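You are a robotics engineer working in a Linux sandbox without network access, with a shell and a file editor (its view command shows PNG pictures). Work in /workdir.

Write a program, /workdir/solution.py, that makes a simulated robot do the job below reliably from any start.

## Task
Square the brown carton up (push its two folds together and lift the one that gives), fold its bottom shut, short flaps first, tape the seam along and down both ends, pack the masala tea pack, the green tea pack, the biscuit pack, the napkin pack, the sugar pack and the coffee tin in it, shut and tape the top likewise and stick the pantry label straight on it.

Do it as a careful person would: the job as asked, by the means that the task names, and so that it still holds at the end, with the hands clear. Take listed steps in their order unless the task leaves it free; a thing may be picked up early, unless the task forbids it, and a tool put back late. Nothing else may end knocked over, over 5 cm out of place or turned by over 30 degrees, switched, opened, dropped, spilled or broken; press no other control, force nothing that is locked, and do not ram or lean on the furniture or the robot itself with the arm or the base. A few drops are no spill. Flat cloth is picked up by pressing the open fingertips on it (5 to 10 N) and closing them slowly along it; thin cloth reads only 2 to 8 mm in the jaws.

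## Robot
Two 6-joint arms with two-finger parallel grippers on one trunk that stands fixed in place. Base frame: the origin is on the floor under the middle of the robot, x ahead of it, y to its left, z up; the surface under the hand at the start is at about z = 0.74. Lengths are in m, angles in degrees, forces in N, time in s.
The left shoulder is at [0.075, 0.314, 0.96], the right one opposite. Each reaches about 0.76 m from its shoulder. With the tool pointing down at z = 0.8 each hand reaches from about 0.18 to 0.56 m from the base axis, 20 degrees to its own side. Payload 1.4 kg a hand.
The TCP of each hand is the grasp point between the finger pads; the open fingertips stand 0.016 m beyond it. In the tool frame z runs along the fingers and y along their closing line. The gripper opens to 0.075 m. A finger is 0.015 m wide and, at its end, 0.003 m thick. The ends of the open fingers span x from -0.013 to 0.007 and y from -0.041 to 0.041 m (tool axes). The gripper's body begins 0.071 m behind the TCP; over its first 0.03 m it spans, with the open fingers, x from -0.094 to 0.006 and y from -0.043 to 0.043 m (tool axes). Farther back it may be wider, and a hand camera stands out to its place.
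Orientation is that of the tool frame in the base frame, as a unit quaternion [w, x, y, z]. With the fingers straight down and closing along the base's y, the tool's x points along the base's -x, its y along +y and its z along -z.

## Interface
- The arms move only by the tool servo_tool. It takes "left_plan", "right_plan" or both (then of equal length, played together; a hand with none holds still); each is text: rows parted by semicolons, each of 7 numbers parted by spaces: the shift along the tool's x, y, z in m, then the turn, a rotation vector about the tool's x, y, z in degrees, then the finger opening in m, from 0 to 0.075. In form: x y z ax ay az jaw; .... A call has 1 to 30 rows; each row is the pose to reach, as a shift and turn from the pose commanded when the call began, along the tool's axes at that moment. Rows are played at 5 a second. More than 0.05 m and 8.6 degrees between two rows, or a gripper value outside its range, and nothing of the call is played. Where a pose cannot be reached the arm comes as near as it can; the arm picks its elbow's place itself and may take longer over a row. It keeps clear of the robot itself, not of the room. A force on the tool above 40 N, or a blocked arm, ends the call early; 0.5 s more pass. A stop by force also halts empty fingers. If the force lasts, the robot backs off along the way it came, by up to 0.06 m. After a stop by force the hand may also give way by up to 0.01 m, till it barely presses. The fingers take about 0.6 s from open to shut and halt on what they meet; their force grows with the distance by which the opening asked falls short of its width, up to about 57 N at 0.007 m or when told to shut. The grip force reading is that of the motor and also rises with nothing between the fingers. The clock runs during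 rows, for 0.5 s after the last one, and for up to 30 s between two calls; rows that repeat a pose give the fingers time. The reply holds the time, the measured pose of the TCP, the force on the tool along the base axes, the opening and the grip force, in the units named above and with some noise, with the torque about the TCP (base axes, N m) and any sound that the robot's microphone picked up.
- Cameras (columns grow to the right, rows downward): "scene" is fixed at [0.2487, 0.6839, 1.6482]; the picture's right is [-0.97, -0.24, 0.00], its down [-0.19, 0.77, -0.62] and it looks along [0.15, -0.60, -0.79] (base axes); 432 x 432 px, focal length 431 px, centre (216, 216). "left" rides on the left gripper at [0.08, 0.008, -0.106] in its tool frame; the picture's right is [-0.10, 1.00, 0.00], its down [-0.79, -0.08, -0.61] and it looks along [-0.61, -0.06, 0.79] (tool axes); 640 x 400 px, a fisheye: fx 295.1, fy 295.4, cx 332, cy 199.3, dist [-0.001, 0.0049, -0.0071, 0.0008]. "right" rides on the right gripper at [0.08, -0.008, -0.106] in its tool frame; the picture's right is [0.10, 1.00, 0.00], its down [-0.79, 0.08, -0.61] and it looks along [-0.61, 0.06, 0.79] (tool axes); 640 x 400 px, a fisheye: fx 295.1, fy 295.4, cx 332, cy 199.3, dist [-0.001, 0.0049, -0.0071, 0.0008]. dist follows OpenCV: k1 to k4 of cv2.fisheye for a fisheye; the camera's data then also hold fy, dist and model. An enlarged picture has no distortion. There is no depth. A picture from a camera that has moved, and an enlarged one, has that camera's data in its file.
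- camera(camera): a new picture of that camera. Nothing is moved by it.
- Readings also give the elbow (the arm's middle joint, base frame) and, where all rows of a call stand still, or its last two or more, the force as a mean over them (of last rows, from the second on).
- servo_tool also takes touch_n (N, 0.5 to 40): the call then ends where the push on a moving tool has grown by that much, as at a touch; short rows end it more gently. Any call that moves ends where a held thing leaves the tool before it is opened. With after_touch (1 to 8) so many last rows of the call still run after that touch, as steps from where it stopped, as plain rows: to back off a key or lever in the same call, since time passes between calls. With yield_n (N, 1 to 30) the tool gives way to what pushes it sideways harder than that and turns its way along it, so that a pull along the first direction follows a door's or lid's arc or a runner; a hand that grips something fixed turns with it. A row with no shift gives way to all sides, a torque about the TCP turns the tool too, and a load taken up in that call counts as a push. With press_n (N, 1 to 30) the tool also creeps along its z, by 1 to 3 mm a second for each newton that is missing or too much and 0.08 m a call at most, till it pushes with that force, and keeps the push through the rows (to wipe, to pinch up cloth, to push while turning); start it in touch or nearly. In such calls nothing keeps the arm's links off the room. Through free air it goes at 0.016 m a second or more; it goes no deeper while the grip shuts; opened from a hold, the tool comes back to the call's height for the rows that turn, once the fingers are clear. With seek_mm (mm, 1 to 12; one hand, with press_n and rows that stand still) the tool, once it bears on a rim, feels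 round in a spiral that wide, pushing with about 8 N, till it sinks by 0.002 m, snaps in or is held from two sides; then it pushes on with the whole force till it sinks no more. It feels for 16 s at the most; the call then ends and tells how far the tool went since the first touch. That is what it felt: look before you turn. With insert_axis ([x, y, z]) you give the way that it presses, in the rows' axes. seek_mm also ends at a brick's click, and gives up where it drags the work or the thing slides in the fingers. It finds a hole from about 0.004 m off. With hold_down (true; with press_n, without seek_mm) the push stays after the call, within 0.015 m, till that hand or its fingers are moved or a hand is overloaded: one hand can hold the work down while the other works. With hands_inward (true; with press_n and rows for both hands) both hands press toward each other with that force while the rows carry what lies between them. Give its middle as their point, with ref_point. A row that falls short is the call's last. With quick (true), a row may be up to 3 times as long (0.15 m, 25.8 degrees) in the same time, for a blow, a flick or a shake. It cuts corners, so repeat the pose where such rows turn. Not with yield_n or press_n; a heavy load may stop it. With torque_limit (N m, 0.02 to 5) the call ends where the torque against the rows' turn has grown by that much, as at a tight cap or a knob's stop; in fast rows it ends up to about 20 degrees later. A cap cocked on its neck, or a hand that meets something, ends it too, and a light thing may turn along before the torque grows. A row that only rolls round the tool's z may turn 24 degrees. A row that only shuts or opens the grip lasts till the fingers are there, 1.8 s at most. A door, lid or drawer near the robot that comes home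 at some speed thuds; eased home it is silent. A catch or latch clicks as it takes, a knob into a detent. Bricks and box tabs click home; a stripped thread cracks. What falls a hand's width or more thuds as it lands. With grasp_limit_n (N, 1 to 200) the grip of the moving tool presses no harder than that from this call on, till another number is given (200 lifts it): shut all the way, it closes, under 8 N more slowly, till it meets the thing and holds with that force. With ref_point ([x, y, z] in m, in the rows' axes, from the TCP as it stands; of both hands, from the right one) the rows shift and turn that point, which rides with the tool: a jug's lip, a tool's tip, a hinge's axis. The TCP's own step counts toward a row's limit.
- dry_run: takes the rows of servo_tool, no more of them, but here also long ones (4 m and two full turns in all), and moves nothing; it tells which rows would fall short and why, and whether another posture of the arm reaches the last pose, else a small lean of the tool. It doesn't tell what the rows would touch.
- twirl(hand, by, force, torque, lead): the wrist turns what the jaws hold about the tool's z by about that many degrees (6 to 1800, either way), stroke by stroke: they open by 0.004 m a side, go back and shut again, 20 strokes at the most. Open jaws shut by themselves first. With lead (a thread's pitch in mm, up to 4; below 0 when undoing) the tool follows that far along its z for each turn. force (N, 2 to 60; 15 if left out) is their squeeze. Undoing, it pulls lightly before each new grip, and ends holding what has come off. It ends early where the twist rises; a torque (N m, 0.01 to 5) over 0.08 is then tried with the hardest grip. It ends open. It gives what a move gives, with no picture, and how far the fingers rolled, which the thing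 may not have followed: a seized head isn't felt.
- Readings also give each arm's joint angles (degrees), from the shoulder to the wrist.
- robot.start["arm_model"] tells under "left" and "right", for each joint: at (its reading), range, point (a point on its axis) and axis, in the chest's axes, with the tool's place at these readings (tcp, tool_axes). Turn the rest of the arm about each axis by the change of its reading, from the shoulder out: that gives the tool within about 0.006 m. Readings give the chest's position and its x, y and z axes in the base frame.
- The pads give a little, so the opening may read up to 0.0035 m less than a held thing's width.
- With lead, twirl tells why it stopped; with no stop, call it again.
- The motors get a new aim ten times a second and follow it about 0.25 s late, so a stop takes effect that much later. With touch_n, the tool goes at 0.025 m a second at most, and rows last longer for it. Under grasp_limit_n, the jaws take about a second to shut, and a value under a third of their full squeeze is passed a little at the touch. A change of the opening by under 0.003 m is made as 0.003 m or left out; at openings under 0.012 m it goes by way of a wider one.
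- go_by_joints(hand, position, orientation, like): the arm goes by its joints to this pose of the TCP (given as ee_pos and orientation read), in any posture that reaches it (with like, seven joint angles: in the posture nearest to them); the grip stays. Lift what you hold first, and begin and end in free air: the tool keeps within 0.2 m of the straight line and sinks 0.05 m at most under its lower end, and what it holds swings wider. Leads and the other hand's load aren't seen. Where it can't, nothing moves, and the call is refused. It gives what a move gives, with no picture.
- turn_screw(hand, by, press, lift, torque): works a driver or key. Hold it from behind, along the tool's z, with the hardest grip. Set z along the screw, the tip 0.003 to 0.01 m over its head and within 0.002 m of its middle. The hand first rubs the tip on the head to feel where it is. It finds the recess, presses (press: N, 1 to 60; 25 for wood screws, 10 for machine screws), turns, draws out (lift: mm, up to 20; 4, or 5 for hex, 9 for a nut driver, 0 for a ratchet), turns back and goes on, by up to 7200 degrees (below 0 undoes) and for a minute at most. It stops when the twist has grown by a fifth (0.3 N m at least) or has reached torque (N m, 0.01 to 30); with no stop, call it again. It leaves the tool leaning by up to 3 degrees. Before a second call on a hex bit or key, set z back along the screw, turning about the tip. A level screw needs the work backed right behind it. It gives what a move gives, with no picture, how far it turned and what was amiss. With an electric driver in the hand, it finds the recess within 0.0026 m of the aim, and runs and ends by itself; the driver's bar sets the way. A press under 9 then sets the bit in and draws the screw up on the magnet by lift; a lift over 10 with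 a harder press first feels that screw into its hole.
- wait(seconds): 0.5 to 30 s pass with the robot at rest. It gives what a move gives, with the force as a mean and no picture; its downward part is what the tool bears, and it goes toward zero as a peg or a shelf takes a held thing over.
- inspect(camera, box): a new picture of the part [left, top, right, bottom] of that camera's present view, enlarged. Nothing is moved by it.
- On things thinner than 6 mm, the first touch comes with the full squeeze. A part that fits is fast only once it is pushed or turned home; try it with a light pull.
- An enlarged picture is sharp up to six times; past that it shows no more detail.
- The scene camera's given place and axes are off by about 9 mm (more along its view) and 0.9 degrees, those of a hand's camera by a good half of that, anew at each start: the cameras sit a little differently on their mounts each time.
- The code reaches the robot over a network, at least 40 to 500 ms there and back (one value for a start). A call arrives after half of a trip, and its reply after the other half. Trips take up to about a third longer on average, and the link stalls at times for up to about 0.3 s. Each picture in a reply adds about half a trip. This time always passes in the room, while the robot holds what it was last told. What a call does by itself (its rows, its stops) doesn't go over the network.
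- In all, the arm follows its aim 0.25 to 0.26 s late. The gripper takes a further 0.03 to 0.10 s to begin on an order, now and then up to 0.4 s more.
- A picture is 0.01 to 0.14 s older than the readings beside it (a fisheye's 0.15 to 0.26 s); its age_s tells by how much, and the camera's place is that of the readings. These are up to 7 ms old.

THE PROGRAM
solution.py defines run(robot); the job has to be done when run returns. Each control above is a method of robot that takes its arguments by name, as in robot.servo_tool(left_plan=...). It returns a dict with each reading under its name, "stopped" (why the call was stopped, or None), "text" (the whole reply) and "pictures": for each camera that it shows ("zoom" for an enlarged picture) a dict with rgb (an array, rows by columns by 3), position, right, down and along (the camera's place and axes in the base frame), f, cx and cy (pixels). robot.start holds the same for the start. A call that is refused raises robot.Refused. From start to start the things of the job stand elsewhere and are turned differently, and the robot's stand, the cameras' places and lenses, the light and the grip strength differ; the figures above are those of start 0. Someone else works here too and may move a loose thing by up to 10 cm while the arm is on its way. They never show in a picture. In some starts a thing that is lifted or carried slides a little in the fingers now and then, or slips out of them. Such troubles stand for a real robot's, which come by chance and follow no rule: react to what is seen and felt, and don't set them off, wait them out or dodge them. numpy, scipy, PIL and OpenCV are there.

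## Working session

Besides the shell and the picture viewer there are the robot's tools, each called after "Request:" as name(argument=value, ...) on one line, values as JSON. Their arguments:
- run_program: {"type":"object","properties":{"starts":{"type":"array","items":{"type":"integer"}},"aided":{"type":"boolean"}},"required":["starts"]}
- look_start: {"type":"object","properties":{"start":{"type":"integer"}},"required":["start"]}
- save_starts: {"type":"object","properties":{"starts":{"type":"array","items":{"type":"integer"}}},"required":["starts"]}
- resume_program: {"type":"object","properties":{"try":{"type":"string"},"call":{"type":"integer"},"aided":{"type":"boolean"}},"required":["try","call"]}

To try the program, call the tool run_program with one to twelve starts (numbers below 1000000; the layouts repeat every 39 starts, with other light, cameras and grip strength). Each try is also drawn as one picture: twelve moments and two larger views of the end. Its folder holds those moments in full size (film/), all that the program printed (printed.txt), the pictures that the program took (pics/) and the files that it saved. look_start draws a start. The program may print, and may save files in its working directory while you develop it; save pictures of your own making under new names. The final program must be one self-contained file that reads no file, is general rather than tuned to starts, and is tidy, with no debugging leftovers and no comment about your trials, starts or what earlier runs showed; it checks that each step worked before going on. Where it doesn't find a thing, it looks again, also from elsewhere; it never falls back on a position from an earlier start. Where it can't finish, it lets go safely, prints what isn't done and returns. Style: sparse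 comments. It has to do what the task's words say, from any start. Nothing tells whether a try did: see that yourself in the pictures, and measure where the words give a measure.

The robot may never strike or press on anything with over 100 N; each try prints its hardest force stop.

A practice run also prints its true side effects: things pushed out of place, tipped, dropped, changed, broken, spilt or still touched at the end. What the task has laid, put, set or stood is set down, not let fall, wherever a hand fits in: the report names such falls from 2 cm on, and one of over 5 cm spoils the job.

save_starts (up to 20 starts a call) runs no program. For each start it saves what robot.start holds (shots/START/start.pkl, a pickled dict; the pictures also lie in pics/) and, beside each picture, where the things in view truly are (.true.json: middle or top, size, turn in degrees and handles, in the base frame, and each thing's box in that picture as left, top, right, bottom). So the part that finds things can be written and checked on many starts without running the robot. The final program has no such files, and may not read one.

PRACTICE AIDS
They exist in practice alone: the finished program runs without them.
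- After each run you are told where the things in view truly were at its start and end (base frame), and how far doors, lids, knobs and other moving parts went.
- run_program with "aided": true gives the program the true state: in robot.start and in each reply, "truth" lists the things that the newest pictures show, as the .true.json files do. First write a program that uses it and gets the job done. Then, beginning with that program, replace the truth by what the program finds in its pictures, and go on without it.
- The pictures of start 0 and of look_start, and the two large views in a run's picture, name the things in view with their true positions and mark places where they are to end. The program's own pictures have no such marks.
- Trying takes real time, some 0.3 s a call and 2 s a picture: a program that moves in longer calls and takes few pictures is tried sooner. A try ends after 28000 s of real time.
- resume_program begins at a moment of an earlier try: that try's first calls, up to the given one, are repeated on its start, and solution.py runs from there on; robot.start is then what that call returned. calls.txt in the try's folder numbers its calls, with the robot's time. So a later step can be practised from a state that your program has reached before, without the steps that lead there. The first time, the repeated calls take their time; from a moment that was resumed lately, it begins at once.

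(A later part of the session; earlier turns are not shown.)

Request:
run_program(starts=[4,5,7,10,12,18,25,30], aided=true)

```text
start 4: the program ran to its end; ended at 1357 s after 611 calls; force stops 0; side effects: none; picture: runs/095_start4/film.png
truly, at the start (base frame, m): brown carton middle [0.42, -0.099, 0.742], turned -70.0 degrees; masala tea pack middle [0.657, -0.043, 0.76], turned -82.0 degrees; brown carton inside top [0.378, -0.114, 0.828], turned -70.0 degrees; green tea pack middle [0.527, 0.278, 0.76], turned -101.0 degrees; biscuit pack middle [0.684, 0.202, 0.755], turned -77.0 degrees; napkin pack middle [0.399, 0.156, 0.753], turned 115.0 degrees; sugar pack middle [0.583, 0.088, 0.757], turned -120.0 degrees; coffee tin middle [0.419, 0.261, 0.76], turned 1.0 degrees; pantry label middle [0.799, -0.334, 0.815], turned -98.0 degrees; brown carton front bottom flap middle [0.332, -0.131, 0.742], turned to 0.0 degrees (shut 90.0, open 0.0); brown carton back bottom flap middle [0.39, -0.291, 0.752], turned to 0.0 degrees (shut 90.0, open 0.0); brown carton left bottom flap middle [0.321, -0.092, 0.749], turned to 0.0 degrees (shut 90.0, open 0.0); brown carton back wall middle [0.479, -0.258, 0.752], turned to 178.0 degrees (shut 90.0, open 0.0); brown carton left wall middle [0.406, -0.061, 0.749], turned to 2.0 degrees (shut 90.0, open 0.0); brown carton front top flap middle [0.508, -0.066, 0.742], turned to 0.0 degrees (shut 90.0, open 0.0); brown carton back top flap middle [0.567, -0.226, 0.752], turned to 0.0 degrees (shut 90.0, open 0.0)
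truly, at the end (base frame, m): brown carton middle [0.273, -0.033, 0.872], turned -94.0 degrees; masala tea pack middle [0.319, 0.213, 0.76], turned 0.0 degrees; brown carton inside top [0.358, -0.039, 0.919], turned -94.0 degrees; green tea pack middle [0.527, 0.278, 0.76], turned -101.0 degrees; biscuit pack middle [0.59, 0.202, 0.755], turned -77.0 degrees; napkin pack middle [0.477, 0.164, 0.753], turned 150.0 degrees; sugar pack middle [0.569, 0.082, 0.757], turned 91.0 degrees; coffee tin middle [0.419, 0.261, 0.76], turned 1.0 degrees; pantry label middle [0.799, -0.334, 0.815], turned -98.0 degrees; brown carton right wall middle [0.351, -0.163, 0.874], turned to 91.7 degrees (shut 90.0, open 0.0); brown carton right bottom flap middle [0.352, -0.12, 0.921], turned to 90.3 degrees (shut 90.0, open 0.0); brown carton left bottom flap middle [0.365, 0.047, 0.921], turned to 91.0 degrees (shut 90.0, open 0.0); brown carton left wall middle [0.368, 0.09, 0.875], turned to 91.7 degrees (shut 90.0, open 0.0); brown carton front bottom flap middle [0.315, -0.036, 0.924], turned to 89.8 degrees (shut 90.0, open 0.0); brown carton right top flap middle [0.353, -0.163, 0.784], turned to 0.5 degrees (shut 90.0, open 0.0); brown carton back bottom flap middle [0.402, -0.037, 0.926], turned to 90.3 degrees (shut 90.0, open 0.0)
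truly, parts that move: brown carton front bottom flap turns from 90 (shut) to 0 (open) degrees: 0 at the start, 0 to 90.3 on the way, 89.8 at the end; brown carton back bottom flap turns from 90 (shut) to 0 (open) degrees: 0 at the start, -12.6 to 90.3 on the way, 90.3 at the end; brown carton left bottom flap turns from 90 (shut) to 0 (open) degrees: 0 at the start, 0 to 149.7 on the way, 91 at the end; brown carton back wall turns from 90 (shut) to 0 (open) degrees: 178 at the start, 45 to 178 on the way, 88.3 at the end; brown carton left wall turns from 90 (shut) to 0 (open) degrees: 2 at the start, 2 to 135 on the way, 91.7 at the end; brown carton front top flap turns from 90 (shut) to 0 (open) degrees: 0 at the start, -1.4 to 1.3 on the way, -1.3 at the end; brown carton back top flap turns from 90 (shut) to 0 (open) degrees: 0 at the start, 0 to 1.6 on the way, 1 at the end; brown carton left top flap turns from 90 (shut) to 0 (open) degrees: 0 at the start, -0.2 to 6.3 on the way, 1 at the end
FAILED strip1 Failed('the tape does not hold')

start 5: the program ran to its end; ended at 2290 s after 994 calls; force stops 0; side effects: green tea pack was let fall 4 cm into its place; picture: runs/095_start5/film.png
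truly, at the start (base frame, m): brown carton middle [0.374, -0.044, 0.742], turned -82.0 degrees; masala tea pack middle [0.344, 0.158, 0.76], turned -127.0 degrees; brown carton inside top [0.33, -0.05, 0.828], turned -82.0 degrees; green tea pack middle [0.254, 0.218, 0.76], turned -89.0 degrees; biscuit pack middle [0.611, 0.1, 0.755], turned 61.0 degrees; napkin pack middle [0.416, 0.394, 0.753], turned 134.0 degrees; sugar pack middle [0.592, 0.252, 0.757], turned -136.0 degrees; coffee tin middle [0.474, 0.216, 0.76], turned 15.0 degrees; pantry label middle [0.618, -0.247, 0.815], turned -64.0 degrees; brown carton left bottom flap middle [0.28, -0.017, 0.749], turned to 0.0 degrees (shut 90.0, open 0.0); brown carton front bottom flap middle [0.281, -0.057, 0.742], turned to 0.0 degrees (shut 90.0, open 0.0); brown carton left wall middle [0.369, -0.004, 0.749], turned to 2.0 degrees (shut 90.0, open 0.0); brown carton back bottom flap middle [0.305, -0.225, 0.752], turned to 0.0 degrees (shut 90.0, open 0.0); brown carton left top flap middle [0.458, 0.008, 0.749], turned to 0.0 degrees (shut 90.0, open 0.0); brown carton back wall middle [0.398, -0.212, 0.752], turned to 178.0 degrees (shut 90.0, open 0.0); brown carton front top flap middle [0.467, -0.031, 0.742], turned to 0.0 degrees (shut 90.0, open 0.0)
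truly, at the end (base frame, m): brown carton middle [0.302, -0.037, 0.792], turned 89.0 degrees; masala tea pack middle [0.424, -0.122, 0.767], turned 90.0 degrees; green tea pack middle [0.365, -0.105, 0.767], turned -83.0 degrees; biscuit pack middle [0.412, -0.043, 0.781], turned 88.0 degrees; pantry label middle [0.618, -0.247, 0.815], turned -64.0 degrees; brown carton front top flap middle [0.303, -0.037, 0.886], turned to 1.3 degrees (shut 90.0, open 0.0); brown carton left top flap middle [0.387, -0.123, 0.847], turned to 79.4 degrees (shut 90.0, open 0.0); brown carton right top flap middle [0.39, 0.045, 0.847], turned to 79.5 degrees (shut 90.0, open 0.0); brown carton left wall middle [0.386, -0.166, 0.792], turned to 89.9 degrees (shut 90.0, open 0.0); brown carton right wall middle [0.391, 0.088, 0.792], turned to 89.9 degrees (shut 90.0, open 0.0); brown carton back top flap middle [0.465, -0.04, 0.885], turned to 13.3 degrees (shut 90.0, open 0.0); brown carton back wall middle [0.475, -0.041, 0.792], turned to 90.1 degrees (shut 90.0, open 0.0)
truly, parts that move: brown carton left bottom flap turns from 90 (shut) to 0 (open) degrees: 0 at the start, 0 to 150.3 on the way, 89.7 at the end; brown carton front bottom flap turns from 90 (shut) to 0 (open) degrees: 0 at the start, 0 to 90.3 on the way, 90 at the end; brown carton left wall turns from 90 (shut) to 0 (open) degrees: 2 at the start, 2 to 135 on the way, 89.9 at the end; brown carton back bottom flap turns from 90 (shut) to 0 (open) degrees: 0 at the start, -14.6 to 90.3 on the way, 90 at the end; brown carton left top flap turns from 90 (shut) to 0 (open) degrees: 0 at the start, -1.3 to 117.6 on the way, 79.4 at the end; brown carton back wall turns from 90 (shut) to 0 (open) degrees: 178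 at the start, 45 to 178 on the way, 90.1 at the end; brown carton front top flap turns from 90 (shut) to 0 (open) degrees: 0 at the start, -2.6 to 13.8 on the way, 1.3 at the end; brown carton back top flap turns from 90 (shut) to 0 (open) degrees: 0 at the start, -9.2 to 28.1 on the way, 13.3 at the end
FAILED top Failed('the near flap could not be creased')

start 7: the program ran to its end; ended at 2344 s after 946 calls; force stops 0; side effects: none; picture: runs/095_start7/film.png
truly, at the start (base frame, m): brown carton middle [0.378, -0.097, 0.742], turned -73.0 degrees; masala tea pack middle [0.404, 0.111, 0.76], turned 122.0 degrees; brown carton inside top [0.335, -0.11, 0.828], turned -73.0 degrees; green tea pack middle [0.396, 0.308, 0.76], turned 169.0 degrees; biscuit pack middle [0.583, 0.265, 0.755], turned 131.0 degrees; napkin pack middle [0.372, 0.204, 0.753], turned 176.0 degrees; sugar pack middle [0.578, 0.092, 0.757], turned 97.0 degrees; coffee tin middle [0.5, 0.155, 0.76], turned 43.0 degrees; pantry label middle [0.776, -0.249, 0.815], turned -121.0 degrees; brown carton front bottom flap middle [0.288, -0.124, 0.742], turned to 0.0 degrees (shut 90.0, open 0.0); brown carton left bottom flap middle [0.28, -0.084, 0.749], turned to 0.0 degrees (shut 90.0, open 0.0); brown carton left wall middle [0.366, -0.058, 0.749], turned to 2.0 degrees (shut 90.0, open 0.0); brown carton back bottom flap middle [0.337, -0.286, 0.752], turned to 0.0 degrees (shut 90.0, open 0.0); brown carton back wall middle [0.427, -0.259, 0.752], turned to 178.0 degrees (shut 90.0, open 0.0); brown carton right bottom flap middle [0.353, -0.324, 0.745], turned to -0.0 degrees (shut 90.0, open 0.0); brown carton left top flap middle [0.453, -0.032,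 0.749], turned to 0.0 degrees (shut 90.0, open 0.0)
truly, at the end (base frame, m): brown carton middle [0.444, -0.039, 0.792], turned -93.0 degrees; pantry label middle [0.314, -0.034, 0.845], turned -3.0 degrees; red tape gun middle [0.538, -0.456, 0.769], turned 15.0 degrees; brown carton right wall middle [0.352, -0.159, 0.792], turned to 91.9 degrees (shut 90.0, open 0.0); brown carton right top flap middle [0.355, -0.115, 0.839], turned to 90.6 degrees (shut 90.0, open 0.0); brown carton left wall middle [0.364, 0.095, 0.792], turned to 91.9 degrees (shut 90.0, open 0.0); cover plate middle [0.503, 0.745, 0.753], turned -90.0 degrees; brown carton left top flap middle [0.36, 0.052, 0.839], turned to 89.9 degrees (shut 90.0, open 0.0)
truly, parts that move: brown carton front bottom flap turns from 90 (shut) to 0 (open) degrees: 0 at the start, -1.6 to 90.3 on the way, 90 at the end; brown carton left bottom flap turns from 90 (shut) to 0 (open) degrees: 0 at the start, 0 to 150 on the way, 89.7 at the end; brown carton left wall turns from 90 (shut) to 0 (open) degrees: 2 at the start, 2 to 103.4 on the way, 91.9 at the end; brown carton back bottom flap turns from 90 (shut) to 0 (open) degrees: 0 at the start, -14.4 to 90.3 on the way, 90 at the end; brown carton back wall turns from 90 (shut) to 0 (open) degrees: 178 at the start, 45 to 178 on the way, 88.1 at the end; brown carton right bottom flap turns from 90 (shut) to 0 (open) degrees: -0 at the start, -0 to 146.9 on the way, 89.7 at the end; brown carton left top flap turns from 90 (shut) to 0 (open) degrees: 0 at the start, 0 to 121.1 on the way, 89.9 at the end; brown carton right wall turns from 90 (shut) to 0 (open) degrees: 2 at the start, 2 to 135 on the way, 91.9 at the end
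ok end

start 10: the program ran to its end; ended at 1234 s after 583 calls; force stops 0; side effects: none; picture: runs/095_start10/film.png
truly, at the start (base frame, m): brown carton middle [0.431, 0.026, 0.742], turned -84.0 degrees; masala tea pack middle [0.333, 0.241, 0.76], turned -155.0 degrees; brown carton inside top [0.387, 0.021, 0.828], turned -84.0 degrees; green tea pack middle [0.387, 0.368, 0.76], turned 157.0 degrees; biscuit pack middle [0.561, 0.259, 0.755], turned -157.0 degrees; napkin pack middle [0.624, 0.136, 0.753], turned 24.0 degrees; sugar pack middle [0.54, 0.392, 0.757], turned 139.0 degrees; coffee tin middle [0.429, 0.255, 0.76], turned -93.0 degrees; pantry label middle [0.713, -0.186, 0.815], turned -98.0 degrees; brown carton front bottom flap middle [0.338, 0.016, 0.742], turned to 0.0 degrees (shut 90.0, open 0.0); brown carton left bottom flap middle [0.338, 0.057, 0.749], turned to 0.0 degrees (shut 90.0, open 0.0); brown carton back bottom flap middle [0.355, -0.153, 0.752], turned to 0.0 degrees (shut 90.0, open 0.0); brown carton left wall middle [0.427, 0.066, 0.749], turned to 2.0 degrees (shut 90.0, open 0.0); brown carton back wall middle [0.448, -0.143, 0.752], turned to 178.0 degrees (shut 90.0, open 0.0); brown carton front top flap middle [0.524, 0.035, 0.742], turned to 0.0 degrees (shut 90.0, open 0.0); brown carton left top flap middle [0.516, 0.075, 0.749], turned to 0.0 degrees (shut 90.0, open 0.0)
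truly, at the end (base frame, m): brown carton middle [0.304, 0.005, 0.792], turned 76.0 degrees; masala tea pack middle [0.4, -0.109, 0.767], turned 74.0 degrees; biscuit pack middle [0.412, -0.017, 0.761], turned -94.0 degrees; napkin pack middle [0.624, 0.136, 0.753], turned 24.0 degrees; sugar pack middle [0.54, 0.392, 0.757], turned 139.0 degrees; coffee tin middle [0.429, 0.255, 0.76], turned -93.0 degrees; pantry label middle [0.713, -0.186, 0.815], turned -98.0 degrees; brown carton left top flap middle [0.357, -0.142, 0.882], turned to 0.1 degrees (shut 90.0, open 0.0); red tape gun middle [0.557, -0.459, 0.769], turned 48.0 degrees; brown carton right top flap middle [0.419, 0.104, 0.882], turned to -0.0 degrees (shut 90.0, open 0.0); brown carton left wall middle [0.357, -0.142, 0.792], turned to 92.1 degrees (shut 90.0, open 0.0); fuse carrier middle [0.343, 0.8, 0.765], turned 180.0 degrees; parts board middle [0.343, 0.8, 0.757], turned -90.0 degrees; brown carton right wall middle [0.419, 0.103, 0.792], turned to 92.1 degrees (shut 90.0, open 0.0)
truly, parts that move: brown carton front bottom flap turns from 90 (shut) to 0 (open) degrees: 0 at the start, 0 to 90.3 on the way, 90.1 at the end; brown carton left bottom flap turns from 90 (shut) to 0 (open) degrees: 0 at the start, 0 to 150.3 on the way, 89.9 at the end; brown carton back bottom flap turns from 90 (shut) to 0 (open) degrees: 0 at the start, -12.7 to 90.3 on the way, 90 at the end; brown carton left wall turns from 90 (shut) to 0 (open) degrees: 2 at the start, 2 to 135 on the way, 92.1 at the end; brown carton back wall turns from 90 (shut) to 0 (open) degrees: 178 at the start, 45 to 178 on the way, 87.9 at the end; brown carton front top flap turns from 90 (shut) to 0 (open) degrees: 0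 at the start, -1.5 to 2.3 on the way, -1.4 at the end; brown carton left top flap turns from 90 (shut) to 0 (open) degrees: 0 at the start, 0 to 0.1 on the way, 0.1 at the end; brown carton back top flap turns from 90 (shut) to 0 (open) degrees: 0 at the start, -7.7 to 3.6 on the way, 0.2 at the end
FAILED packed Failed('the napkin pack was lost')

start 12: the program ran to its end; ended at 1134 s after 512 calls; force stops 0; side effects: none; picture: runs/095_start12/film.png
truly, at the start (base frame, m): brown carton middle [0.442, -0.033, 0.742], turned -90.0 degrees; masala tea pack middle [0.581, 0.172, 0.76], turned -20.0 degrees; brown carton inside top [0.397, -0.034, 0.828], turned -90.0 degrees; green tea pack middle [0.514, 0.313, 0.76], turned -167.0 degrees; biscuit pack middle [0.449, 0.175, 0.755], turned 110.0 degrees; napkin pack middle [0.376, 0.38, 0.753], turned -74.0 degrees; sugar pack middle [0.645, 0.05, 0.757], turned -71.0 degrees; coffee tin middle [0.522, 0.407, 0.76], turned 108.0 degrees; pantry label middle [0.647, -0.272, 0.815], turned -83.0 degrees; brown carton front bottom flap middle [0.348, -0.034, 0.742], turned to 0.0 degrees (shut 90.0, open 0.0); brown carton left bottom flap middle [0.351, 0.006, 0.749], turned to 0.0 degrees (shut 90.0, open 0.0); brown carton back bottom flap middle [0.349, -0.204, 0.752], turned to 0.0 degrees (shut 90.0, open 0.0); brown carton left wall middle [0.441, 0.007, 0.749], turned to 2.0 degrees (shut 90.0, open 0.0); brown carton back wall middle [0.443, -0.203, 0.752], turned to 178.0 degrees (shut 90.0, open 0.0); brown carton right bottom flap middle [0.353, -0.244, 0.745], turned to -0.0 degrees (shut 90.0, open 0.0); brown carton right wall middle [0.443, -0.244, 0.745], turned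 to 2.0 degrees (shut 90.0, open 0.0)
truly, at the end (base frame, m): brown carton middle [0.382, -0.02, 0.922], turned 84.0 degrees; masala tea pack middle [0.546, 0.23, 0.76], turned -20.0 degrees; brown carton inside top [0.356, -0.017, 0.828], turned 84.0 degrees; green tea pack middle [0.514, 0.313, 0.76], turned -167.0 degrees; biscuit pack middle [0.457, 0.211, 0.755], turned 150.0 degrees; napkin pack middle [0.376, 0.38, 0.753], turned -74.0 degrees; sugar pack middle [0.554, 0.099, 0.757], turned -74.0 degrees; coffee tin middle [0.522, 0.407, 0.76], turned 108.0 degrees; pantry label middle [0.647, -0.272, 0.815], turned -83.0 degrees; brown carton right wall middle [0.413, 0.103, 0.837], turned to 91.2 degrees (shut 90.0, open 0.0); brown carton right bottom flap middle [0.362, 0.065, 0.828], turned to 89.9 degrees (shut 90.0, open 0.0); brown carton front top flap middle [0.473, -0.03, 0.94], turned to 0.9 degrees (shut 90.0, open 0.0); brown carton front bottom flap middle [0.341, -0.015, 0.87], turned to 90.2 degrees (shut 90.0, open 0.0); brown carton right top flap middle [0.5, 0.092, 0.855], turned to 1.5 degrees (shut 90.0, open 0.0); brown carton left bottom flap middle [0.344, -0.101, 0.827], turned to 89.9 degrees (shut 90.0, open 0.0); brown carton left wall middle [0.385, -0.149, 0.837], turned to 91.2 degrees (shut 90.0, open 0.0)
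truly, parts that move: brown carton front bottom flap turns from 90 (shut) to 0 (open) degrees: 0 at the start, 0 to 90.3 on the way, 90.2 at the end; brown carton left bottom flap turns from 90 (shut) to 0 (open) degrees: 0 at the start, 0 to 149.3 on the way, 89.9 at the end; brown carton back bottom flap turns from 90 (shut) to 0 (open) degrees: 0 at the start, -13.3 to 90.3 on the way, 90.1 at the end; brown carton left wall turns from 90 (shut) to 0 (open) degrees: 2 at the start, 2 to 103.9 on the way, 91.2 at the end; brown carton back wall turns from 90 (shut) to 0 (open) degrees: 178 at the start, 45 to 178 on the way, 88.8 at the end; brown carton right bottom flap turns from 90 (shut) to 0 (open) degrees: -0 at the start, -0 to 148.4 on the way, 89.9 at the end; brown carton right wall turns from 90 (shut) to 0 (open) degrees: 2 at the start, 2 to 135 on the way, 91.2 at the end; brown carton right top flap turns from 90 (shut) to 0 (open) degrees: -0 at the start, -0 to 9.2 on the way, 1.5 at the end
FAILED upright Failed('the carton could not be turned over')

start 18: the program ran to its end; ended at 1846 s after 804 calls; force stops 0; side effects: none; picture: runs/095_start18/film.png
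truly, at the start (base frame, m): brown carton middle [0.341, -0.059, 0.742], turned -81.0 degrees; masala tea pack middle [0.209, 0.14, 0.76], turned 151.0 degrees; brown carton inside top [0.297, -0.065, 0.828], turned -81.0 degrees; green tea pack middle [0.517, 0.365, 0.76], turned 35.0 degrees; biscuit pack middle [0.452, 0.156, 0.755], turned -87.0 degrees; napkin pack middle [0.355, 0.223, 0.753], turned -99.0 degrees; sugar pack middle [0.528, 0.186, 0.757], turned 99.0 degrees; coffee tin middle [0.407, 0.392, 0.76], turned -115.0 degrees; pantry label middle [0.567, -0.218, 0.815], turned -118.0 degrees; brown carton left wall middle [0.335, -0.019, 0.749], turned to 2.0 degrees (shut 90.0, open 0.0); brown carton front bottom flap middle [0.249, -0.073, 0.742], turned to 0.0 degrees (shut 90.0, open 0.0); brown carton left bottom flap middle [0.246, -0.033, 0.749], turned to 0.0 degrees (shut 90.0, open 0.0); brown carton back wall middle [0.367, -0.226, 0.752], turned to 178.0 degrees (shut 90.0, open 0.0); brown carton front top flap middle [0.434, -0.044, 0.742], turned to 0.0 degrees (shut 90.0, open 0.0); brown carton back bottom flap middle [0.274, -0.241, 0.752], turned to 0.0 degrees (shut 90.0, open 0.0); brown carton left top flap middle [0.424, -0.005, 0.749], turned to 0.0 degrees (shut 90.0, open 0.0)
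truly, at the end (base frame, m): brown carton middle [0.336, -0.018, 0.915], turned 87.0 degrees; brown carton inside top [0.291, -0.015, 0.829], turned 87.0 degrees; pantry label middle [0.568, -0.205, 0.815], turned -117.0 degrees; red tape gun middle [0.37, -0.45, 0.769], turned 42.0 degrees; brown carton left wall middle [0.328, -0.145, 0.829], turned to 90.5 degrees (shut 90.0, open 0.0); brown carton left top flap middle [0.391, -0.108, 0.828], turned to 71.1 degrees (shut 90.0, open 0.0); brown carton right wall middle [0.343, 0.108, 0.828], turned to 90.5 degrees (shut 90.0, open 0.0); fuse carrier middle [0.243, 0.8, 0.765], turned 180.0 degrees; parts board middle [0.243, 0.8, 0.757], turned -90.0 degrees; label feeder middle [0.592, -0.217, 0.777], turned -117.0 degrees; cover plate middle [0.403, 0.795, 0.753], turned -90.0 degrees; brown carton right bottom flap middle [0.294, 0.067, 0.829], turned to 89.7 degrees (shut 90.0, open 0.0); brown carton right top flap middle [0.401, 0.063, 0.829], turned to 71.2 degrees (shut 90.0, open 0.0)
truly, parts that move: brown carton left wall turns from 90 (shut) to 0 (open) degrees: 2 at the start, 2 to 135 on the way, 90.5 at the end; brown carton front bottom flap turns from 90 (shut) to 0 (open) degrees: 0 at the start, -2.1 to 90.3 on the way, 89.9 at the end; brown carton left bottom flap turns from 90 (shut) to 0 (open) degrees: 0 at the start, 0 to 150.1 on the way, 89.7 at the end; brown carton back wall turns from 90 (shut) to 0 (open) degrees: 178 at the start, 45 to 178 on the way, 89.5 at the end; brown carton front top flap turns from 90 (shut) to 0 (open) degrees: 0 at the start, -1.6 to 3.1 on the way, -0.8 at the end; brown carton back bottom flap turns from 90 (shut) to 0 (open) degrees: 0 at the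 start, -12.5 to 90.4 on the way, 89.9 at the end; brown carton left top flap turns from 90 (shut) to 0 (open) degrees: 0 at the start, 0 to 120.9 on the way, 71.1 at the end; brown carton back top flap turns from 90 (shut) to 0 (open) degrees: 0 at the start, -10.8 to 11 on the way, 1.2 at the end
FAILED top Failed('the carton does not stand as it should')

start 25: the program ran to its end; ended at 2321 s after 1006 calls; force stops 0; side effects: none; picture: runs/095_start25/film.png
truly, at the start (base frame, m): brown carton middle [0.43, -0.049, 0.742], turned -92.0 degrees; masala tea pack middle [0.633, 0.135, 0.76], turned -105.0 degrees; brown carton inside top [0.386, -0.047, 0.828], turned -92.0 degrees; green tea pack middle [0.397, 0.197, 0.76], turned -13.0 degrees; biscuit pack middle [0.683, -0.046, 0.755], turned -68.0 degrees; napkin pack middle [0.546, 0.241, 0.753], turned 29.0 degrees; sugar pack middle [0.642, -0.208, 0.757], turned -35.0 degrees; coffee tin middle [0.579, 0.331, 0.76], turned 168.0 degrees; pantry label middle [0.766, -0.301, 0.815], turned -93.0 degrees; brown carton left bottom flap middle [0.342, -0.006, 0.749], turned to 0.0 degrees (shut 90.0, open 0.0); brown carton left wall middle [0.432, -0.009, 0.749], turned to 2.0 degrees (shut 90.0, open 0.0); brown carton front bottom flap middle [0.337, -0.046, 0.742], turned to 0.0 degrees (shut 90.0, open 0.0); brown carton left top flap middle [0.522, -0.012, 0.749], turned to 0.0 degrees (shut 90.0, open 0.0); brown carton right bottom flap middle [0.333, -0.256, 0.745], turned to -0.0 degrees (shut 90.0, open 0.0); brown carton front top flap middle [0.524, -0.052, 0.742], turned to 0.0 degrees (shut 90.0, open 0.0); brown carton back bottom flap middle [0.331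, -0.216, 0.752], turned to 0.0 degrees (shut 90.0, open 0.0)
truly, at the end (base frame, m): brown carton middle [0.48, -0.037, 0.792], turned -91.0 degrees; pantry label middle [0.437, -0.047, 0.845], turned 0.0 degrees; red tape gun middle [0.538, -0.539, 0.769], turned 19.0 degrees; brown carton right wall middle [0.392, -0.159, 0.792], turned to 92.0 degrees (shut 90.0, open 0.0); parts board middle [0.393, 0.75, 0.757], turned -90.0 degrees; brown carton right top flap middle [0.394, -0.116, 0.839], turned to 89.9 degrees (shut 90.0, open 0.0); brown carton left wall middle [0.395, 0.094, 0.792], turned to 92.0 degrees (shut 90.0, open 0.0); brown carton right bottom flap middle [0.394, -0.116, 0.745], turned to 89.7 degrees (shut 90.0, open 0.0); cover plate middle [0.553, 0.745, 0.753], turned -90.0 degrees
truly, parts that move: brown carton left bottom flap turns from 90 (shut) to 0 (open) degrees: 0 at the start, 0 to 148.9 on the way, 89.7 at the end; brown carton left wall turns from 90 (shut) to 0 (open) degrees: 2 at the start, 2 to 135 on the way, 92 at the end; brown carton front bottom flap turns from 90 (shut) to 0 (open) degrees: 0 at the start, 0 to 90.3 on the way, 90 at the end; brown carton left top flap turns from 90 (shut) to 0 (open) degrees: 0 at the start, 0 to 124.1 on the way, 89.9 at the end; brown carton right bottom flap turns from 90 (shut) to 0 (open) degrees: -0 at the start, -0 to 148.1 on the way, 89.7 at the end; brown carton front top flap turns from 90 (shut) to 0 (open) degrees: 0 at the start, -2.4 to 90.3 on the way, 90.2 at the end; brown carton back bottom flap turns from 90 (shut) to 0 (open) degrees: 0 at the start, -14.1 to 90.3 on the way, 90 at the end; brown carton back wall turns from 90 (shut) to 0 (open) degrees: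 178 at the start, 45 to 178 on the way, 88 at the end
ok end

start 30: the program ran to its end; ended at 1657 s after 819 calls; force stops 0; side effects: none; picture: runs/095_start30/film.png
truly, at the start (base frame, m): brown carton middle [0.441, -0.059, 0.742], turned -91.0 degrees; masala tea pack middle [0.586, 0.258, 0.76], turned 46.0 degrees; brown carton inside top [0.396, -0.058, 0.828], turned -91.0 degrees; green tea pack middle [0.363, 0.173, 0.76], turned 46.0 degrees; biscuit pack middle [0.545, 0.166, 0.755], turned 174.0 degrees; napkin pack middle [0.65, 0.047, 0.753], turned 94.0 degrees; sugar pack middle [0.633, -0.135, 0.757], turned -76.0 degrees; coffee tin middle [0.455, 0.141, 0.76], turned 175.0 degrees; pantry label middle [0.725, -0.297, 0.815], turned -94.0 degrees; brown carton front bottom flap middle [0.347, -0.057, 0.742], turned to 0.0 degrees (shut 90.0, open 0.0); brown carton back bottom flap middle [0.344, -0.227, 0.752], turned to 0.0 degrees (shut 90.0, open 0.0); brown carton left bottom flap middle [0.352, -0.017, 0.749], turned to 0.0 degrees (shut 90.0, open 0.0); brown carton back wall middle [0.438, -0.229, 0.752], turned to 178.0 degrees (shut 90.0, open 0.0); brown carton left wall middle [0.442, -0.019, 0.749], turned to 2.0 degrees (shut 90.0, open 0.0); brown carton front top flap middle [0.535, -0.06, 0.742], turned to 0.0 degrees (shut 90.0, open 0.0); brown carton back top flap middle [0.532, -0.23, 0.752], turned to 0.0 degrees (shut 90.0, open 0.0)
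truly, at the end (base frame, m): brown carton middle [0.317, -0.028, 0.792], turned 91.0 degrees; masala tea pack middle [0.454, -0.113, 0.767], turned -92.0 degrees; napkin pack middle [0.368, -0.015, 0.771], turned 92.0 degrees; sugar pack middle [0.418, -0.035, 0.792], turned 100.0 degrees; coffee tin middle [0.377, -0.037, 0.823], turned 81.0 degrees; pantry label middle [0.725, -0.297, 0.815], turned -94.0 degrees; brown carton front top flap middle [0.316, -0.028, 0.886], turned to -1.4 degrees (shut 90.0, open 0.0); brown carton left top flap middle [0.406, -0.141, 0.879], turned to 21.5 degrees (shut 90.0, open 0.0); brown carton right top flap middle [0.401, 0.082, 0.88], turned to 19.1 degrees (shut 90.0, open 0.0); brown carton back top flap middle [0.491, -0.032, 0.886], turned to -0.6 degrees (shut 90.0, open 0.0); brown carton left wall middle [0.405, -0.157, 0.792], turned to 92.1 degrees (shut 90.0, open 0.0); brown carton right wall middle [0.402, 0.097, 0.792], turned to 92.1 degrees (shut 90.0, open 0.0); brown carton back wall middle [0.49, -0.032, 0.792], turned to 87.9 degrees (shut 90.0, open 0.0); brown carton right bottom flap middle [0.401, 0.053, 0.745], turned to 89.7 degrees (shut 90.0, open 0.0); brown carton back bottom flap middle [0.447, -0.033, 0.742], turned to 90.0 degrees (shut 90.0, open 0.0)
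truly, parts that move: brown carton front bottom flap turns from 90 (shut) to 0 (open) degrees: 0 at the start, -1.7 to 90.3 on the way, 90 at the end; brown carton back bottom flap turns from 90 (shut) to 0 (open) degrees: 0 at the start, -13.2 to 90.3 on the way, 90 at the end; brown carton left bottom flap turns from 90 (shut) to 0 (open) degrees: 0 at the start, 0 to 145.7 on the way, 89.7 at the end; brown carton back wall turns from 90 (shut) to 0 (open) degrees: 178 at the start, 45 to 178 on the way, 87.9 at the end; brown carton left wall turns from 90 (shut) to 0 (open) degrees: 2 at the start, 2 to 135 on the way, 92.1 at the end; brown carton front top flap turns from 90 (shut) to 0 (open) degrees: 0 at the start, -2.4 to 1.4 on the way, -1.4 at the end; brown carton back top flap turns from 90 (shut) to 0 (open) degrees: 0 at the start, -6.8 to 7.1 on the way, -0.6 at the end; brown carton left top flap turns from 90 (shut) to 0 (open) degrees: 0 at the start, 0 to 45.8 on the way, 21.5 at the end
FAILED top Failed('the right flap could not be creased')
```

```bash
cd /workdir; cat src/k_tape.py; sed -n '/flaps call/,$p' runs/095_start4/log.txt | cut -c1-200 | head -50
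```

```text
ROLLER, GUN_WEIGHT = vec(0.1045, -0.058, 0), (vec(-0.01, -0.015, 0), 4.2)
GUN_BALLS = np.array([(0, 0, 0, 0.056), (0.06, -0.04, 0, 0.034), (0.1045, -0.058, 0.015, 0.015), (0.1045, -0.058, -0.015, 0.015),
                      (-0.12, -0.027, 0, 0.018), (-0.175, -0.027, 0, 0.018)])
GUN_TAPE = [GUN[0], drum(0.012, -0.024, 0.024, ROLLER), np.array([(*p, z) for p in ((0.047, 0.025), (0.094, -0.064)) for z in (-0.024, 0.024)])]
GUN_JAW = 0.06


def gun_grip(lean, way, along):
    """The hand's pose in the gun's frame, across the handle."""
    return Pose([along, -0.027, -0.008], frame(vec(sind(lean), 0, -cosd(lean)), y=way * Y))


TURNING, TAPING, HANGING = gun_grip(20, 1, -0.115), gun_grip(25, -1, -0.083), gun_grip(22, -1, -0.075)


def see_gun(rig, scene):
    """Looks at the gun from where the right hand is. True if it is about where it was thought to be."""
    old = scene.gun
    pose, quality = find_gun(Sight(rig, [rig.look('right')]), near=old)
    if quality < 0.6 or np.linalg.norm(pose.p - old.p) > 0.025:
        scene.gun = scene.sure('tape gun', find_gun(look_round(rig, scene, (2, 4, 5, 6), ['right']), scene.boxes('gun')))
        return False
    scene.gun = pose
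    return True


def grasp_gun(rig, scene, grip):
    """Shuts the right hand on the gun's handle. False if the gun was not there."""
    rig.travel('right', (scene.gun @ grip).shifted(0.085 * Z), scene.boxes(), jaw=OPEN)
    if not see_gun(rig, scene):
        return False
    at, scene.gun_home = scene.gun @ grip, scene.gun_home or scene.gun
    rig.move(right=(at.shifted(0.045 * Z), GUN_JAW), speed=0.1)
    rig.move(right=at.shifted(rig.settle('right', at.shifted(0.045 * Z), within=0.003)), speed=0.06)
    if not rig.ended and rig.pose('right').p[2] < at.p[2] + 0.009:
        rig.settle('right', at)
        rig.move(right=[0.0] * 4, grasp_limit_n=200)
        if 0.017 < rig.width('right') < 0.03:
            return True
    rig.move(right=[GUN_JAW, GUN_JAW, at.shifted(0.085 * Z)], speed=0.1)
    return False


def release_gun(rig, scene, pose):
    rig.load['right'], rig.weight['right'], scene.gun = None, None, pose
    rig.move(right=[GUN_JAW] * 3 + [(rig.cmd['right'].shifted(0.085 * Z), OPEN)], speed=0.08)


def slide_gun(rig, scene, goal):
    """Turns the gun where it lies."""
    for _ in range(5):
        if np.linalg.norm(scene.gun.p - goal.p) < 0.025 and angle(scene.gun.R, goal.R) < 8:
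            return
        if grasp_gun(rig, scene, TURNING):
            path = [scene.gun.toward(goal, t) @ TURNING for t in (0, 0.5, 1)]
            rig.move(right=[rig.arm['right'].braced(p, [(p.p, -1.5 * Z)]) for p in path] + path[-1:], speed=0.06, spin=25)
            release_gun(rig, scene, goal)
            see_gun(rig, scene)
    raise Failed('the tape gun could not be turned')


def plan_gun_rest(rig, scene):
    """The nearest pose in which the gun can be taken for taping."""
    options, boxes = [], scene.boxes('gun')
    for turn, dx, dy in itertools.product(range(0, 61, 5), (0, -0.03, 0.03), (0, 0.03)):
        pose = Pose(scene.gun.p + (dx, dy, 0), rot(Z, turn) @ scene.gun.R)
        reach = rig.arm['right'].margin(pose @ TURNING, pose @ TAPING, (pose @ TAPING).shifted(0.1 * Z))
        room = min(gap(np.c_[pose @ GUN_BALLS[:, :3], GUN_BALLS[:, 3]], boxes), rig.clearance('right', pose @ TAPING, boxes, OPEN))
        options.append((min(reach, 15) + 1000 * min(room, 0.025) - turn / 10 - 100 * (abs(dx) + dy), pose))
    return max(options, key=lambda o: o[0])[1]


def hold_gun(rig, grip):
    rig.load['right'] = np.c_[grip.inv() @ GUN_BALLS[:, :3], GUN_BALLS[:, 3]]
    rig.weight['right'] = grip.inv() @ GUN_WEIGHT[0], GUN_WEIGHT[1]


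def take_gun(rig, scene):
    for _ in range(5):
        if rig.arm['right'].margin(scene.gun @ TAPING, (scene.gun @ TAPING).shifted(0.1 * Z)) < 6:
            slide_gun(rig, scene, plan_gun_rest(rig, scene))
        if grasp_gun(rig, scene, TAPING):
            scene.holster, scene.gun = scene.gun, None
            hold_gun(rig, TAPING)
            rig.move(right=(scene.holster @ TAPING).shifted(0.06 * Z), speed=0.06)
            if rig.width('right') > 0.017:
                return
            release_gun(rig, scene, scene.holster)
    raise Failed('the tape gun could not be taken')


def put_gun(rig, scene, grip):
    at = scene.holster @ grip
    rig.travel('right', at.shifted(0.06 * Z), scene.boxes(), speed=0.08, spin=20)
    rig.move(right=at.shifted(0.015 * Z), speed=0.05)
    trim = rig.settle('right', at.shifted(0.015 * Z), within=0.004)
    rig.weight['right'] = None
    rig.move(right=[at.shifted(trim * (1, 1, 0) + up * Z) for up in (0.025, 0.012, 0.002)], speed=0.04); gs(rig,scene,'down',grip)
    release_gun(rig, scene, scene.holster)


def gun_over(carton, along, up, lean):
    """The gun's pose with its roller this far along the seam and above the rim, leaning ahead by this angle."""
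    ahead = carton.pose.R[:, 1]
    x, y = -cosd(lean) * Z - sind(lean) * ahead, sind(lean) * Z - cosd(lean) * ahead
    R = np.column_stack([x, y, cross(x, y)])
    return Pose(carton.pose @ vec(0, along, up) - R @ ROLLER, R)


def find_grip(sight, held, grip):
    """The hand's pose in the gun's frame, from the outline of the roll, the tape and the roller."""
    def moved(x):
        return grip @ Pose(x[:3], from_rotvec(np.radians(x[3:])))

    def shape(x):
        gun = held @ moved(x).inv()
        return [gun @ part for part in GUN_TAPE]

    patches = [Patch(v, sight.grey[v.hand], held @ grip.inv() @ vec(0.03, -0.02, 0), 0.14, 256) for v in sight.views]
    spread = vec(0.012, 0.003, 0.006, 2, 8, 2)
    fit = Fit(patches, lambda p: p.like('red', 'orange') - p.like('grey') * (1 - p.dark), shape,
              [vec(0, 0, 0, 0, a, 0) for a in (-10, 0, 10)], spread / 2, lambda x: 0.002 * np.sum((x / spread) ** 2))
    return moved(fit.x), fit.quality


def see_grip(rig, scene, grip):
    held = rig.pose('right')
    rig.travel('left', vantage(rig, 'left', held @ grip.inv() @ np.vstack(GUN_TAPE), scene.boxes()), scene.boxes(), jaw=OPEN)
    sight = Sight(rig, [rig.look(h) for h in HANDS])
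    seen, quality = find_grip(sight, held, grip)
    print('grip',seen,round(quality,2),'true',grip_truth(rig))
    return seen if quality > 0.6 else None


def hold_flaps(rig, scene):
    """The left hand presses both long flaps shut, a finger on each, and so holds the carton on the table."""
    carton = scene.carton
    R = carton.pose.R @ rot(X, -45) @ frame(-Z, x=Y)

    def at(up, force):
        point = carton.pose @ vec(0, 0.075, up)
        return rig.arm['left'].braced(Pose(point - R @ vec(0.007, 0, 0.016), R), [(point, force * Z)])

    rig.travel('left', at(0.085, 0), scene.boxes(), jaw=OPEN)
    rig.settle('left', at(0.085, 0), within=0.003)
    firm = 12 if min(carton.flaps.values()) < 80 else 4
    rig.move(left=[at(0.045, firm / 6), at(0.02, firm * 2 / 3), at(0.003, 12), (at(0.003, 13), 0.045)], speed=0.05)
    return rig.pose('left').p[2] < at(0.016, 0).p[2]


def lay_strip(rig, scene, grip):
    """Rolls tape up the right wall and along the seam, and dips the gun beyond the far end, where its blade cuts."""
    carton, trim = scene.carton, np.zeros(3)
    wall, top, ahead = -LONG / 2 - 0.0137, 0.016, carton.pose.R[:, 1]

    def at(along, up, lean, force=0 * Z):
        gun = gun_over(carton, along, up, lean).shifted(carton.pose.R @ trim)
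        return rig.arm['right'].braced(gun @ grip, [(gun @ ROLLER, force)])

    def roller():
        return carton.pose.inv() @ (rig.pose('right') @ grip.inv() @ ROLLER)

    def go(*way, free):
        rig.move(right=[at(*w) for w in way], speed=0.04)
        trim[:] += 0.7 * (vec(0, *way[-1][:2]) - roller()) * free
        gs(rig,scene,f'{np.round(1000*roller()).astype(int).tolist()}',grip,'gun.txt')

    rig.travel('right', at(wall - 0.05, -0.055, -32), scene.boxes(), speed=0.08, spin=20)
    go((wall - 0.03, -0.055, -32), free=(1, 1, 1))
    go((wall - 0.014, -0.055, -32), free=(1, 1, 1))
    go((wall, -0.055, -32, -ahead), free=(1, 0, 1))
    go((wall, -0.055, -32, -7 * ahead), free=(1, 0, 1))
    against_wall = roller()[1]
    go((wall, -0.035, -31, -7 * ahead), free=(1, 0, 0))
    for up in np.arange(-0.015, 0.06, 0.008):
        go((wall, up, -28, -6 * ahead), free=(1, 0, 0))
        if roller()[1] > against_wall + 0.008 and roller()[2] > 0:
            break
    trim[2] = roller()[2] - top + 0.003
    go((roller()[1], top, -22, 4 * Z), (-0.10, top, -15, 8 * Z), free=(1, 0, 0))
    go((-0.07, top, -12, 8 * Z), free=(1, 1, 0))
    go((-0.035, top, -10, 8 * Z), free=(1, 1, 0))
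    rig.move(left=[rig.pose('left'), rig.pose('left').shifted(0.05 * Z + 0.03 * ahead)], speed=0.06)
    carton.flaps.update(near=90, far=90)
    rest(rig, scene, 'left')
    for along in (0.0, 0.035, 0.07, 0.1):
        go((along, top, -8, 8 * Z), free=(1, 1, 0))
    rig.heard = ''
    go((0.115, top, -8, 4 * Z), (0.13, top, -8, Z), (0.143, 0, -10), (0.15, -0.012, -10), free=0)
    for up in (-0.02, -0.035):
        if 'snap' not in rig.heard:
            go((0.165, up, -10), free=0)
    rig.move(right=[at(0.17, 0.05, -8), at(0.12, 0.07, -8)], speed=0.06); gs(rig,scene,'cut',grip)


def taped(sight, points, normal):
    """The share of these points of a face that show tape."""
    patches = [(Patch(v, sight.grey[v.hand], points=points[None]), unit(v.pose.p - points.mean(0)) @ normal) for v in sight.views]
    shares = [(p.like('orange') > p.like('card'))[p.free].mean() for p, facing in patches if facing > 0.25 and p.free.mean() > 0.7]
    return max(shares, default=0.0)


def strip_holds(rig, scene):
    """Looks whether the flaps are shut, with tape along the seam and down the right wall."""
    carton = see_carton(rig, scene, flaps=('near', 'far'))
    seam = carton.pose @ np.array([(x, y, 2 * CARD) for x in (-0.012, 0.012) for y in np.linspace(-0.115, 0.1, 15)])
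    tail = carton.pose @ np.array([(x, -LONG / 2 - CARD / 2, z) for x in (-0.012, 0, 0.012) for z in np.linspace(-0.005, -0.033, 5)])
    out, along = carton.hinge('right')[1], taped(scene.sight, seam, Z)
    rig.travel('right', vantage(rig, 'right', tail, scene.boxes(), out), scene.boxes())
    down = taped(Sight(rig, [rig.look('right')]), tail, out); print('taped', along, down)
    return min(carton.flaps['near'], carton.flaps['far']) > 80 and along > 0.75 and down > 0.65


def tape_end(rig, scene):
    for _ in range(4):
        bring(rig, scene, scene.bench, near=0.03, askew=10)
        take_gun(rig, scene)
        rig.travel('right', gun_over(scene.carton, -0.23, 0.03, -25) @ HANGING, scene.boxes(), speed=0.08, spin=20); gs(rig,scene,'shown',HANGING)
        grip = see_grip(rig, scene, HANGING)
        if grip:
            hold_gun(rig, grip)
            print('held',hold_flaps(rig, scene)); rp(rig,'hold')
            lay_strip(rig, scene, grip)
        put_gun(rig, scene, grip or HANGING)
        if grip and strip_holds(rig, scene):
            return
    raise Failed('the tape does not hold')


def half_turn(rig, scene):
    bring(rig, scene, scene.bench @ flat((0, 0, 180), 0))
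    scene.carton = scene.carton.renamed()


def return_gun(rig, scene):
    slide_gun(rig, scene, scene.gun_home)
[flaps call 387 t=844 real 495]
t855 c393 grasp_gun True w 0.0217 gun [0.591, -0.526, 0.769] 5 err [10, 0] 0.3 
t876 c405 grasp_gun True w 0.0217 gun [0.558, -0.535, 0.769] 32 err [2, 2] 1.0 
  shown a21 tcp[-82, -29, -14] true[-3, -227, 28] C[360, -30, 925] F [0, -1, -3]  
grip [-0.0799, -0.028, -0.0121] x[0.94, 0.02, 0.35] z[0.35, 0.01, -0.94] 0.83 true [-0.0834, -0.0291, -0.0137] x[0.93, 0.02, 0.36] z[0.36, 0.01, -0.93]
held True
  hold l F[1, 0, 11] w0.0642 r F[1, 0, -4] w0.0217 M [0.362, -0.031, 0.874] rv [3, 89, -2] th 92 bb=90 fb=89 lb=91 rb=90 
  cut a21 tcp[-85, -23, -17] true[4, 154, 73] C[360, -33, 925] F [2, 8, 2]  
  down a20 tcp[-81, -29, -8] true[347, -466, -157] C[361, -34, 925] F [-3, 3, 1]  
t977 c447 see_carton q0.90 at [0.362, -0.042, 0.876] yaw -2.9 err [2, -8, 2] 1.1 skew 0.0/1.7 [86, 80, 87, 87] bb=90 fb=90 lb=91 rb=90 
taped 0.6 0.6666666666666666
t996 c458 grasp_gun True w 0.0217 gun [0.554, -0.533, 0.769] 34 err [-1, -4] 0.9 
  shown a22 tcp[-90, -29, -15] true[-1, -231, 20] C[360, -34, 925] F [1, -2, -2]  
grip [-0.0861, -0.0288, -0.0125] x[0.93, 0.02, 0.37] z[0.37, -0.01, -0.93] 0.84 true [-0.0897, -0.0292, -0.0152] x[0.92, 0.01, 0.38] z[0.38, 0.0, -0.92]
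held True
  hold l F[1, 3, 14] w0.0562 r F[1, -1, -3] w0.0217 M [0.364, -0.035, 0.874] rv [3, 88, -3] th 92 bb=90 fb=90 lb=91 rb=90 
  cut a22 tcp[-91, -24, -17] true[2, 153, 79] C[361, -35, 925] F [0, 1, -5] snap 
  down a24 tcp[-89, -28, -4] true[340, -467, -155] C[361, -35, 925] F [-2, 2, 1]  
t1103 c502 see_carton q0.90 at [0.363, -0.043, 0.876] yaw -2.6 err [1, -8, 2] 1.3 skew 0.0/1.7 [90, 78, 87, 87] bb=90 fb=90 lb=91 rb=90 
taped 1.0 0.7333333333333333
t1123 c513 grasp_gun True w 0.0217 gun [0.56, -0.532, 0.769] 35 err [-1, -2] 0.7 
  shown a22 tcp[-88, -29, -15] true[-1, -231, 22] C[361, -35, 925] F [2, -2, 0]  
grip [-0.0852, -0.0271, -0.0135] x[0.93, 0.02, 0.37] z[0.37, -0.01, -0.93] 0.86 true [-0.0879, -0.0291, -0.0145] x[0.92, 0.02, 0.38] z[0.38, 0.01, -0.92]
held True
  hold l F[1, 0, 12] w0.0578 r F[2, -1, -3] w0.0217 M [0.364, -0.036, 0.874] rv [3, 89, -3] th 92 bb=90 fb=90 lb=91 rb=90 
  cut a22 tcp[-90, -24, -17] true[4, 154, 83] C[362, -36, 925] F [1, 3, -2] snap 
  down a23 tcp[-87, -28, -7] true[336, -463, -155] C[362, -36, 925] F [-5, 3, 1]  
t1229 c556 see_carton q0.90 at [0.363, -0.044, 0.876] yaw -2.4 err [1, -8, 2] 1.5 skew 0.0/1.7 [90, 80, 87, 87] bb=90 fb=90 lb=91 rb=90 
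taped 1.0 0.4
t1249 c567 grasp_gun True w 0.0217 gun [0.558, -0.533, 0.769] 36 err [-2, -2] 0.6 
  shown a22 tcp[-90, -29, -14] true[-2, -232, 22] C[362, -36, 925] F [1, -1, -5]  
grip [-0.0861, -0.027, -0.0125] x[0.93, 0.01, 0.37] z[0.37, -0.01, -0.93] 0.84 true [-0.0894, -0.0285, -0.0144] x[0.92, 0.01, 0.38] z[0.38, 0.0, -0.92]
held True
  hold l F[1, 1, 14] w0.0517 r F[0, -1, -2] w0.0217 M [0.361, -0.037, 0.874] rv [3, 89, -3] th 92 bb=90 fb=90 lb=91 rb=90 
  cut a23 tcp[-91, -24, -17] true[4, 144, 73] C[360, -37, 925] F [-1, -2, -6]  
  down a21 tcp[-88, -29, -8] true[333, -464, -155] C[360, -37, 925] F [-1, 2, 2]  
t1352 c609 see_carton q0.91 at [0.361, -0.044, 0.876] yaw -2.7 err [1, -8, 2] 1.2 skew 0.0/1.7 [87, 80, 87, 87] bb=90 fb=90 lb=91 rb=90 
taped 1.0 0.4
[('drive', 'f(g,S); mark(g,tag,S)'), ('tape_end', "raise Failed('the tape does not hold')")] Failed('the tape does not hold')
```

```bash
cd /workdir && cat tools/pics.py | head -20; ls runs/095_start4/pics | grep png | sed -n '/^44[0-9]/p;/^50[0-9]/p' | tr '\n' ' '; python3 tools/pics.py 095_start4 '^(44[4-9]|50[0-4])' 6 3 420; head -24 runs/095_start4/gun.txt | cut -c1-150
```

```text
# pics.py run first last cols w : montage of a run's pictures
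exec(open('/workdir/tools/lib.py').read())
d=sorted(glob.glob(f'/workdir/runs/{sys.argv[1]}*'))[-1]; pat=sys.argv[2]; n=int(sys.argv[3]); cols=int(sys.argv[4]); w=int(sys.argv[5])
import re
fs=[f for f in sorted(glob.glob(d+'/pics/*.png'),key=lambda f:int(os.path.basename(f).split('_')[0])) if re.search(pat,f)][-n:]
ims=[]
for f in fs:
    im=Image.open(f).convert('RGB'); im.thumbnail((w,w*3//4)); a=np.zeros((w*3//4,w,3),np.uint8); a[:im.size[1],:im.size[0]]=im; ims.append(a)
print([os.path.basename(f) for f in fs]); save(grid(ims,cols))
444_right.png 446_right.png 500_right.png 502_right.png []
  [1, -170, -53] a21 tcp[-83, -29, -13] true[4, -171, -56] C[362, -32, 925] F [0, -2, -4]  
  [0, -155, -54] a21 tcp[-83, -28, -14] true[3, -155, -57] C[362, -32, 925] F [1, -2, -3]  
  [2, -142, -55] a20 tcp[-83, -29, -13] true[3, -142, -58] C[362, -32, 925] F [1, -3, -1]  
  [-4, -136, -54] a21 tcp[-81, -30, -13] true[2, -142, -57] C[360, -30, 925] F [-1, -7, -3]  
  [-7, -133, -41] a21 tcp[-83, -30, -13] true[0, -141, -46] C[359, -28, 925] F [-2, -7, -6] rip 
  [-2, -133, -20] a21 tcp[-83, -30, -13] true[6, -140, -25] C[359, -28, 925] F [-1, -6, -7] rip 
  [0, -133, -12] a21 tcp[-84, -30, -13] true[5, -140, -17] C[359, -28, 925] F [0, -3, -10] rip 
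  [1, -133, -4] a21 tcp[-83, -30, -13] true[8, -140, -8] C[359, -28, 925] F [-2, -4, -7]  
  [-3, -113, 21] a21 tcp[-83, -29, -14] true[3, -120, 15] C[359, -28, 925] F [-1, -1, -4]  
  [0, -109, 15] a21 tcp[-82, -25, -14] true[6, -110, 14] C[359, -28, 925] F [-2, 0, 4] rip 
  [6, -90, 15] a21 tcp[-82, -26, -14] true[12, -91, 15] C[359, -28, 925] F [-1, -1, 2]  
  [5, -46, 15] a21 tcp[-82, -26, -14] true[12, -50, 14] C[359, -28, 925] F [0, -3, 4]  
  [4, -6, 15] a21 tcp[-82, -26, -14] true[12, -9, 14] C[358, -27, 925] F [-2, -3, 2] snap 
  [-3, 35, 15] a21 tcp[-83, -26, -13] true[4, 30, 14] C[358, -27, 925] F [-1, -4, 2] rip 
  [-2, 70, 15] a21 tcp[-82, -26, -14] true[4, 66, 14] C[358, -27, 925] F [-1, -3, 4] rip 
  [0, 98, 15] a21 tcp[-83, -26, -14] true[6, 96, 14] C[358, -27, 925] F [0, -3, 3] rip 
  [2, 179, 0] a21 tcp[-84, -26, -14] true[7, 179, -4] C[360, -32, 925] F [1, 0, -3] rip 
  [1, 191, -10] a21 tcp[-85, -26, -14] true[6, 190, -15] C[360, -32, 925] F [0, -2, -5]  
  [2, 193, -24] a21 tcp[-84, -25, -14] true[7, 194, -27] C[360, -32, 925] F [-1, 2, -3]  
  [1, -171, -53] a22 tcp[-89, -28, -14] true[2, -175, -54] C[361, -35, 925] F [1, -2, -3]  
  [1, -155, -54] a22 tcp[-89, -28, -13] true[2, -159, -54] C[361, -35, 925] F [1, -1, -3]  
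  [-2, -137, -53] a23 tcp[-89, -29, -14] true[0, -143, -55] C[361, -35, 925] F [-1, -3, -4]  
  [-4, -133, -53] a23 tcp[-88, -30, -13] true[-1, -143, -56] C[361, -35, 925] F [-1, -7, -3]  
  [-4, -132, -42] a23 tcp[-88, -30, -13] true[-1, -143, -47] C[361, -35, 925] F [-2, -5, -9] rip Traceback (most recent call last):
  File "/workdir/tools/pics.py", line 9, in <module>
    print([os.path.basename(f) for f in fs]); save(grid(ims,cols))
                                                   ~~~~^^^^^^^^^^
  File "<string>", line 45, in grid
IndexError: list index out of range
```

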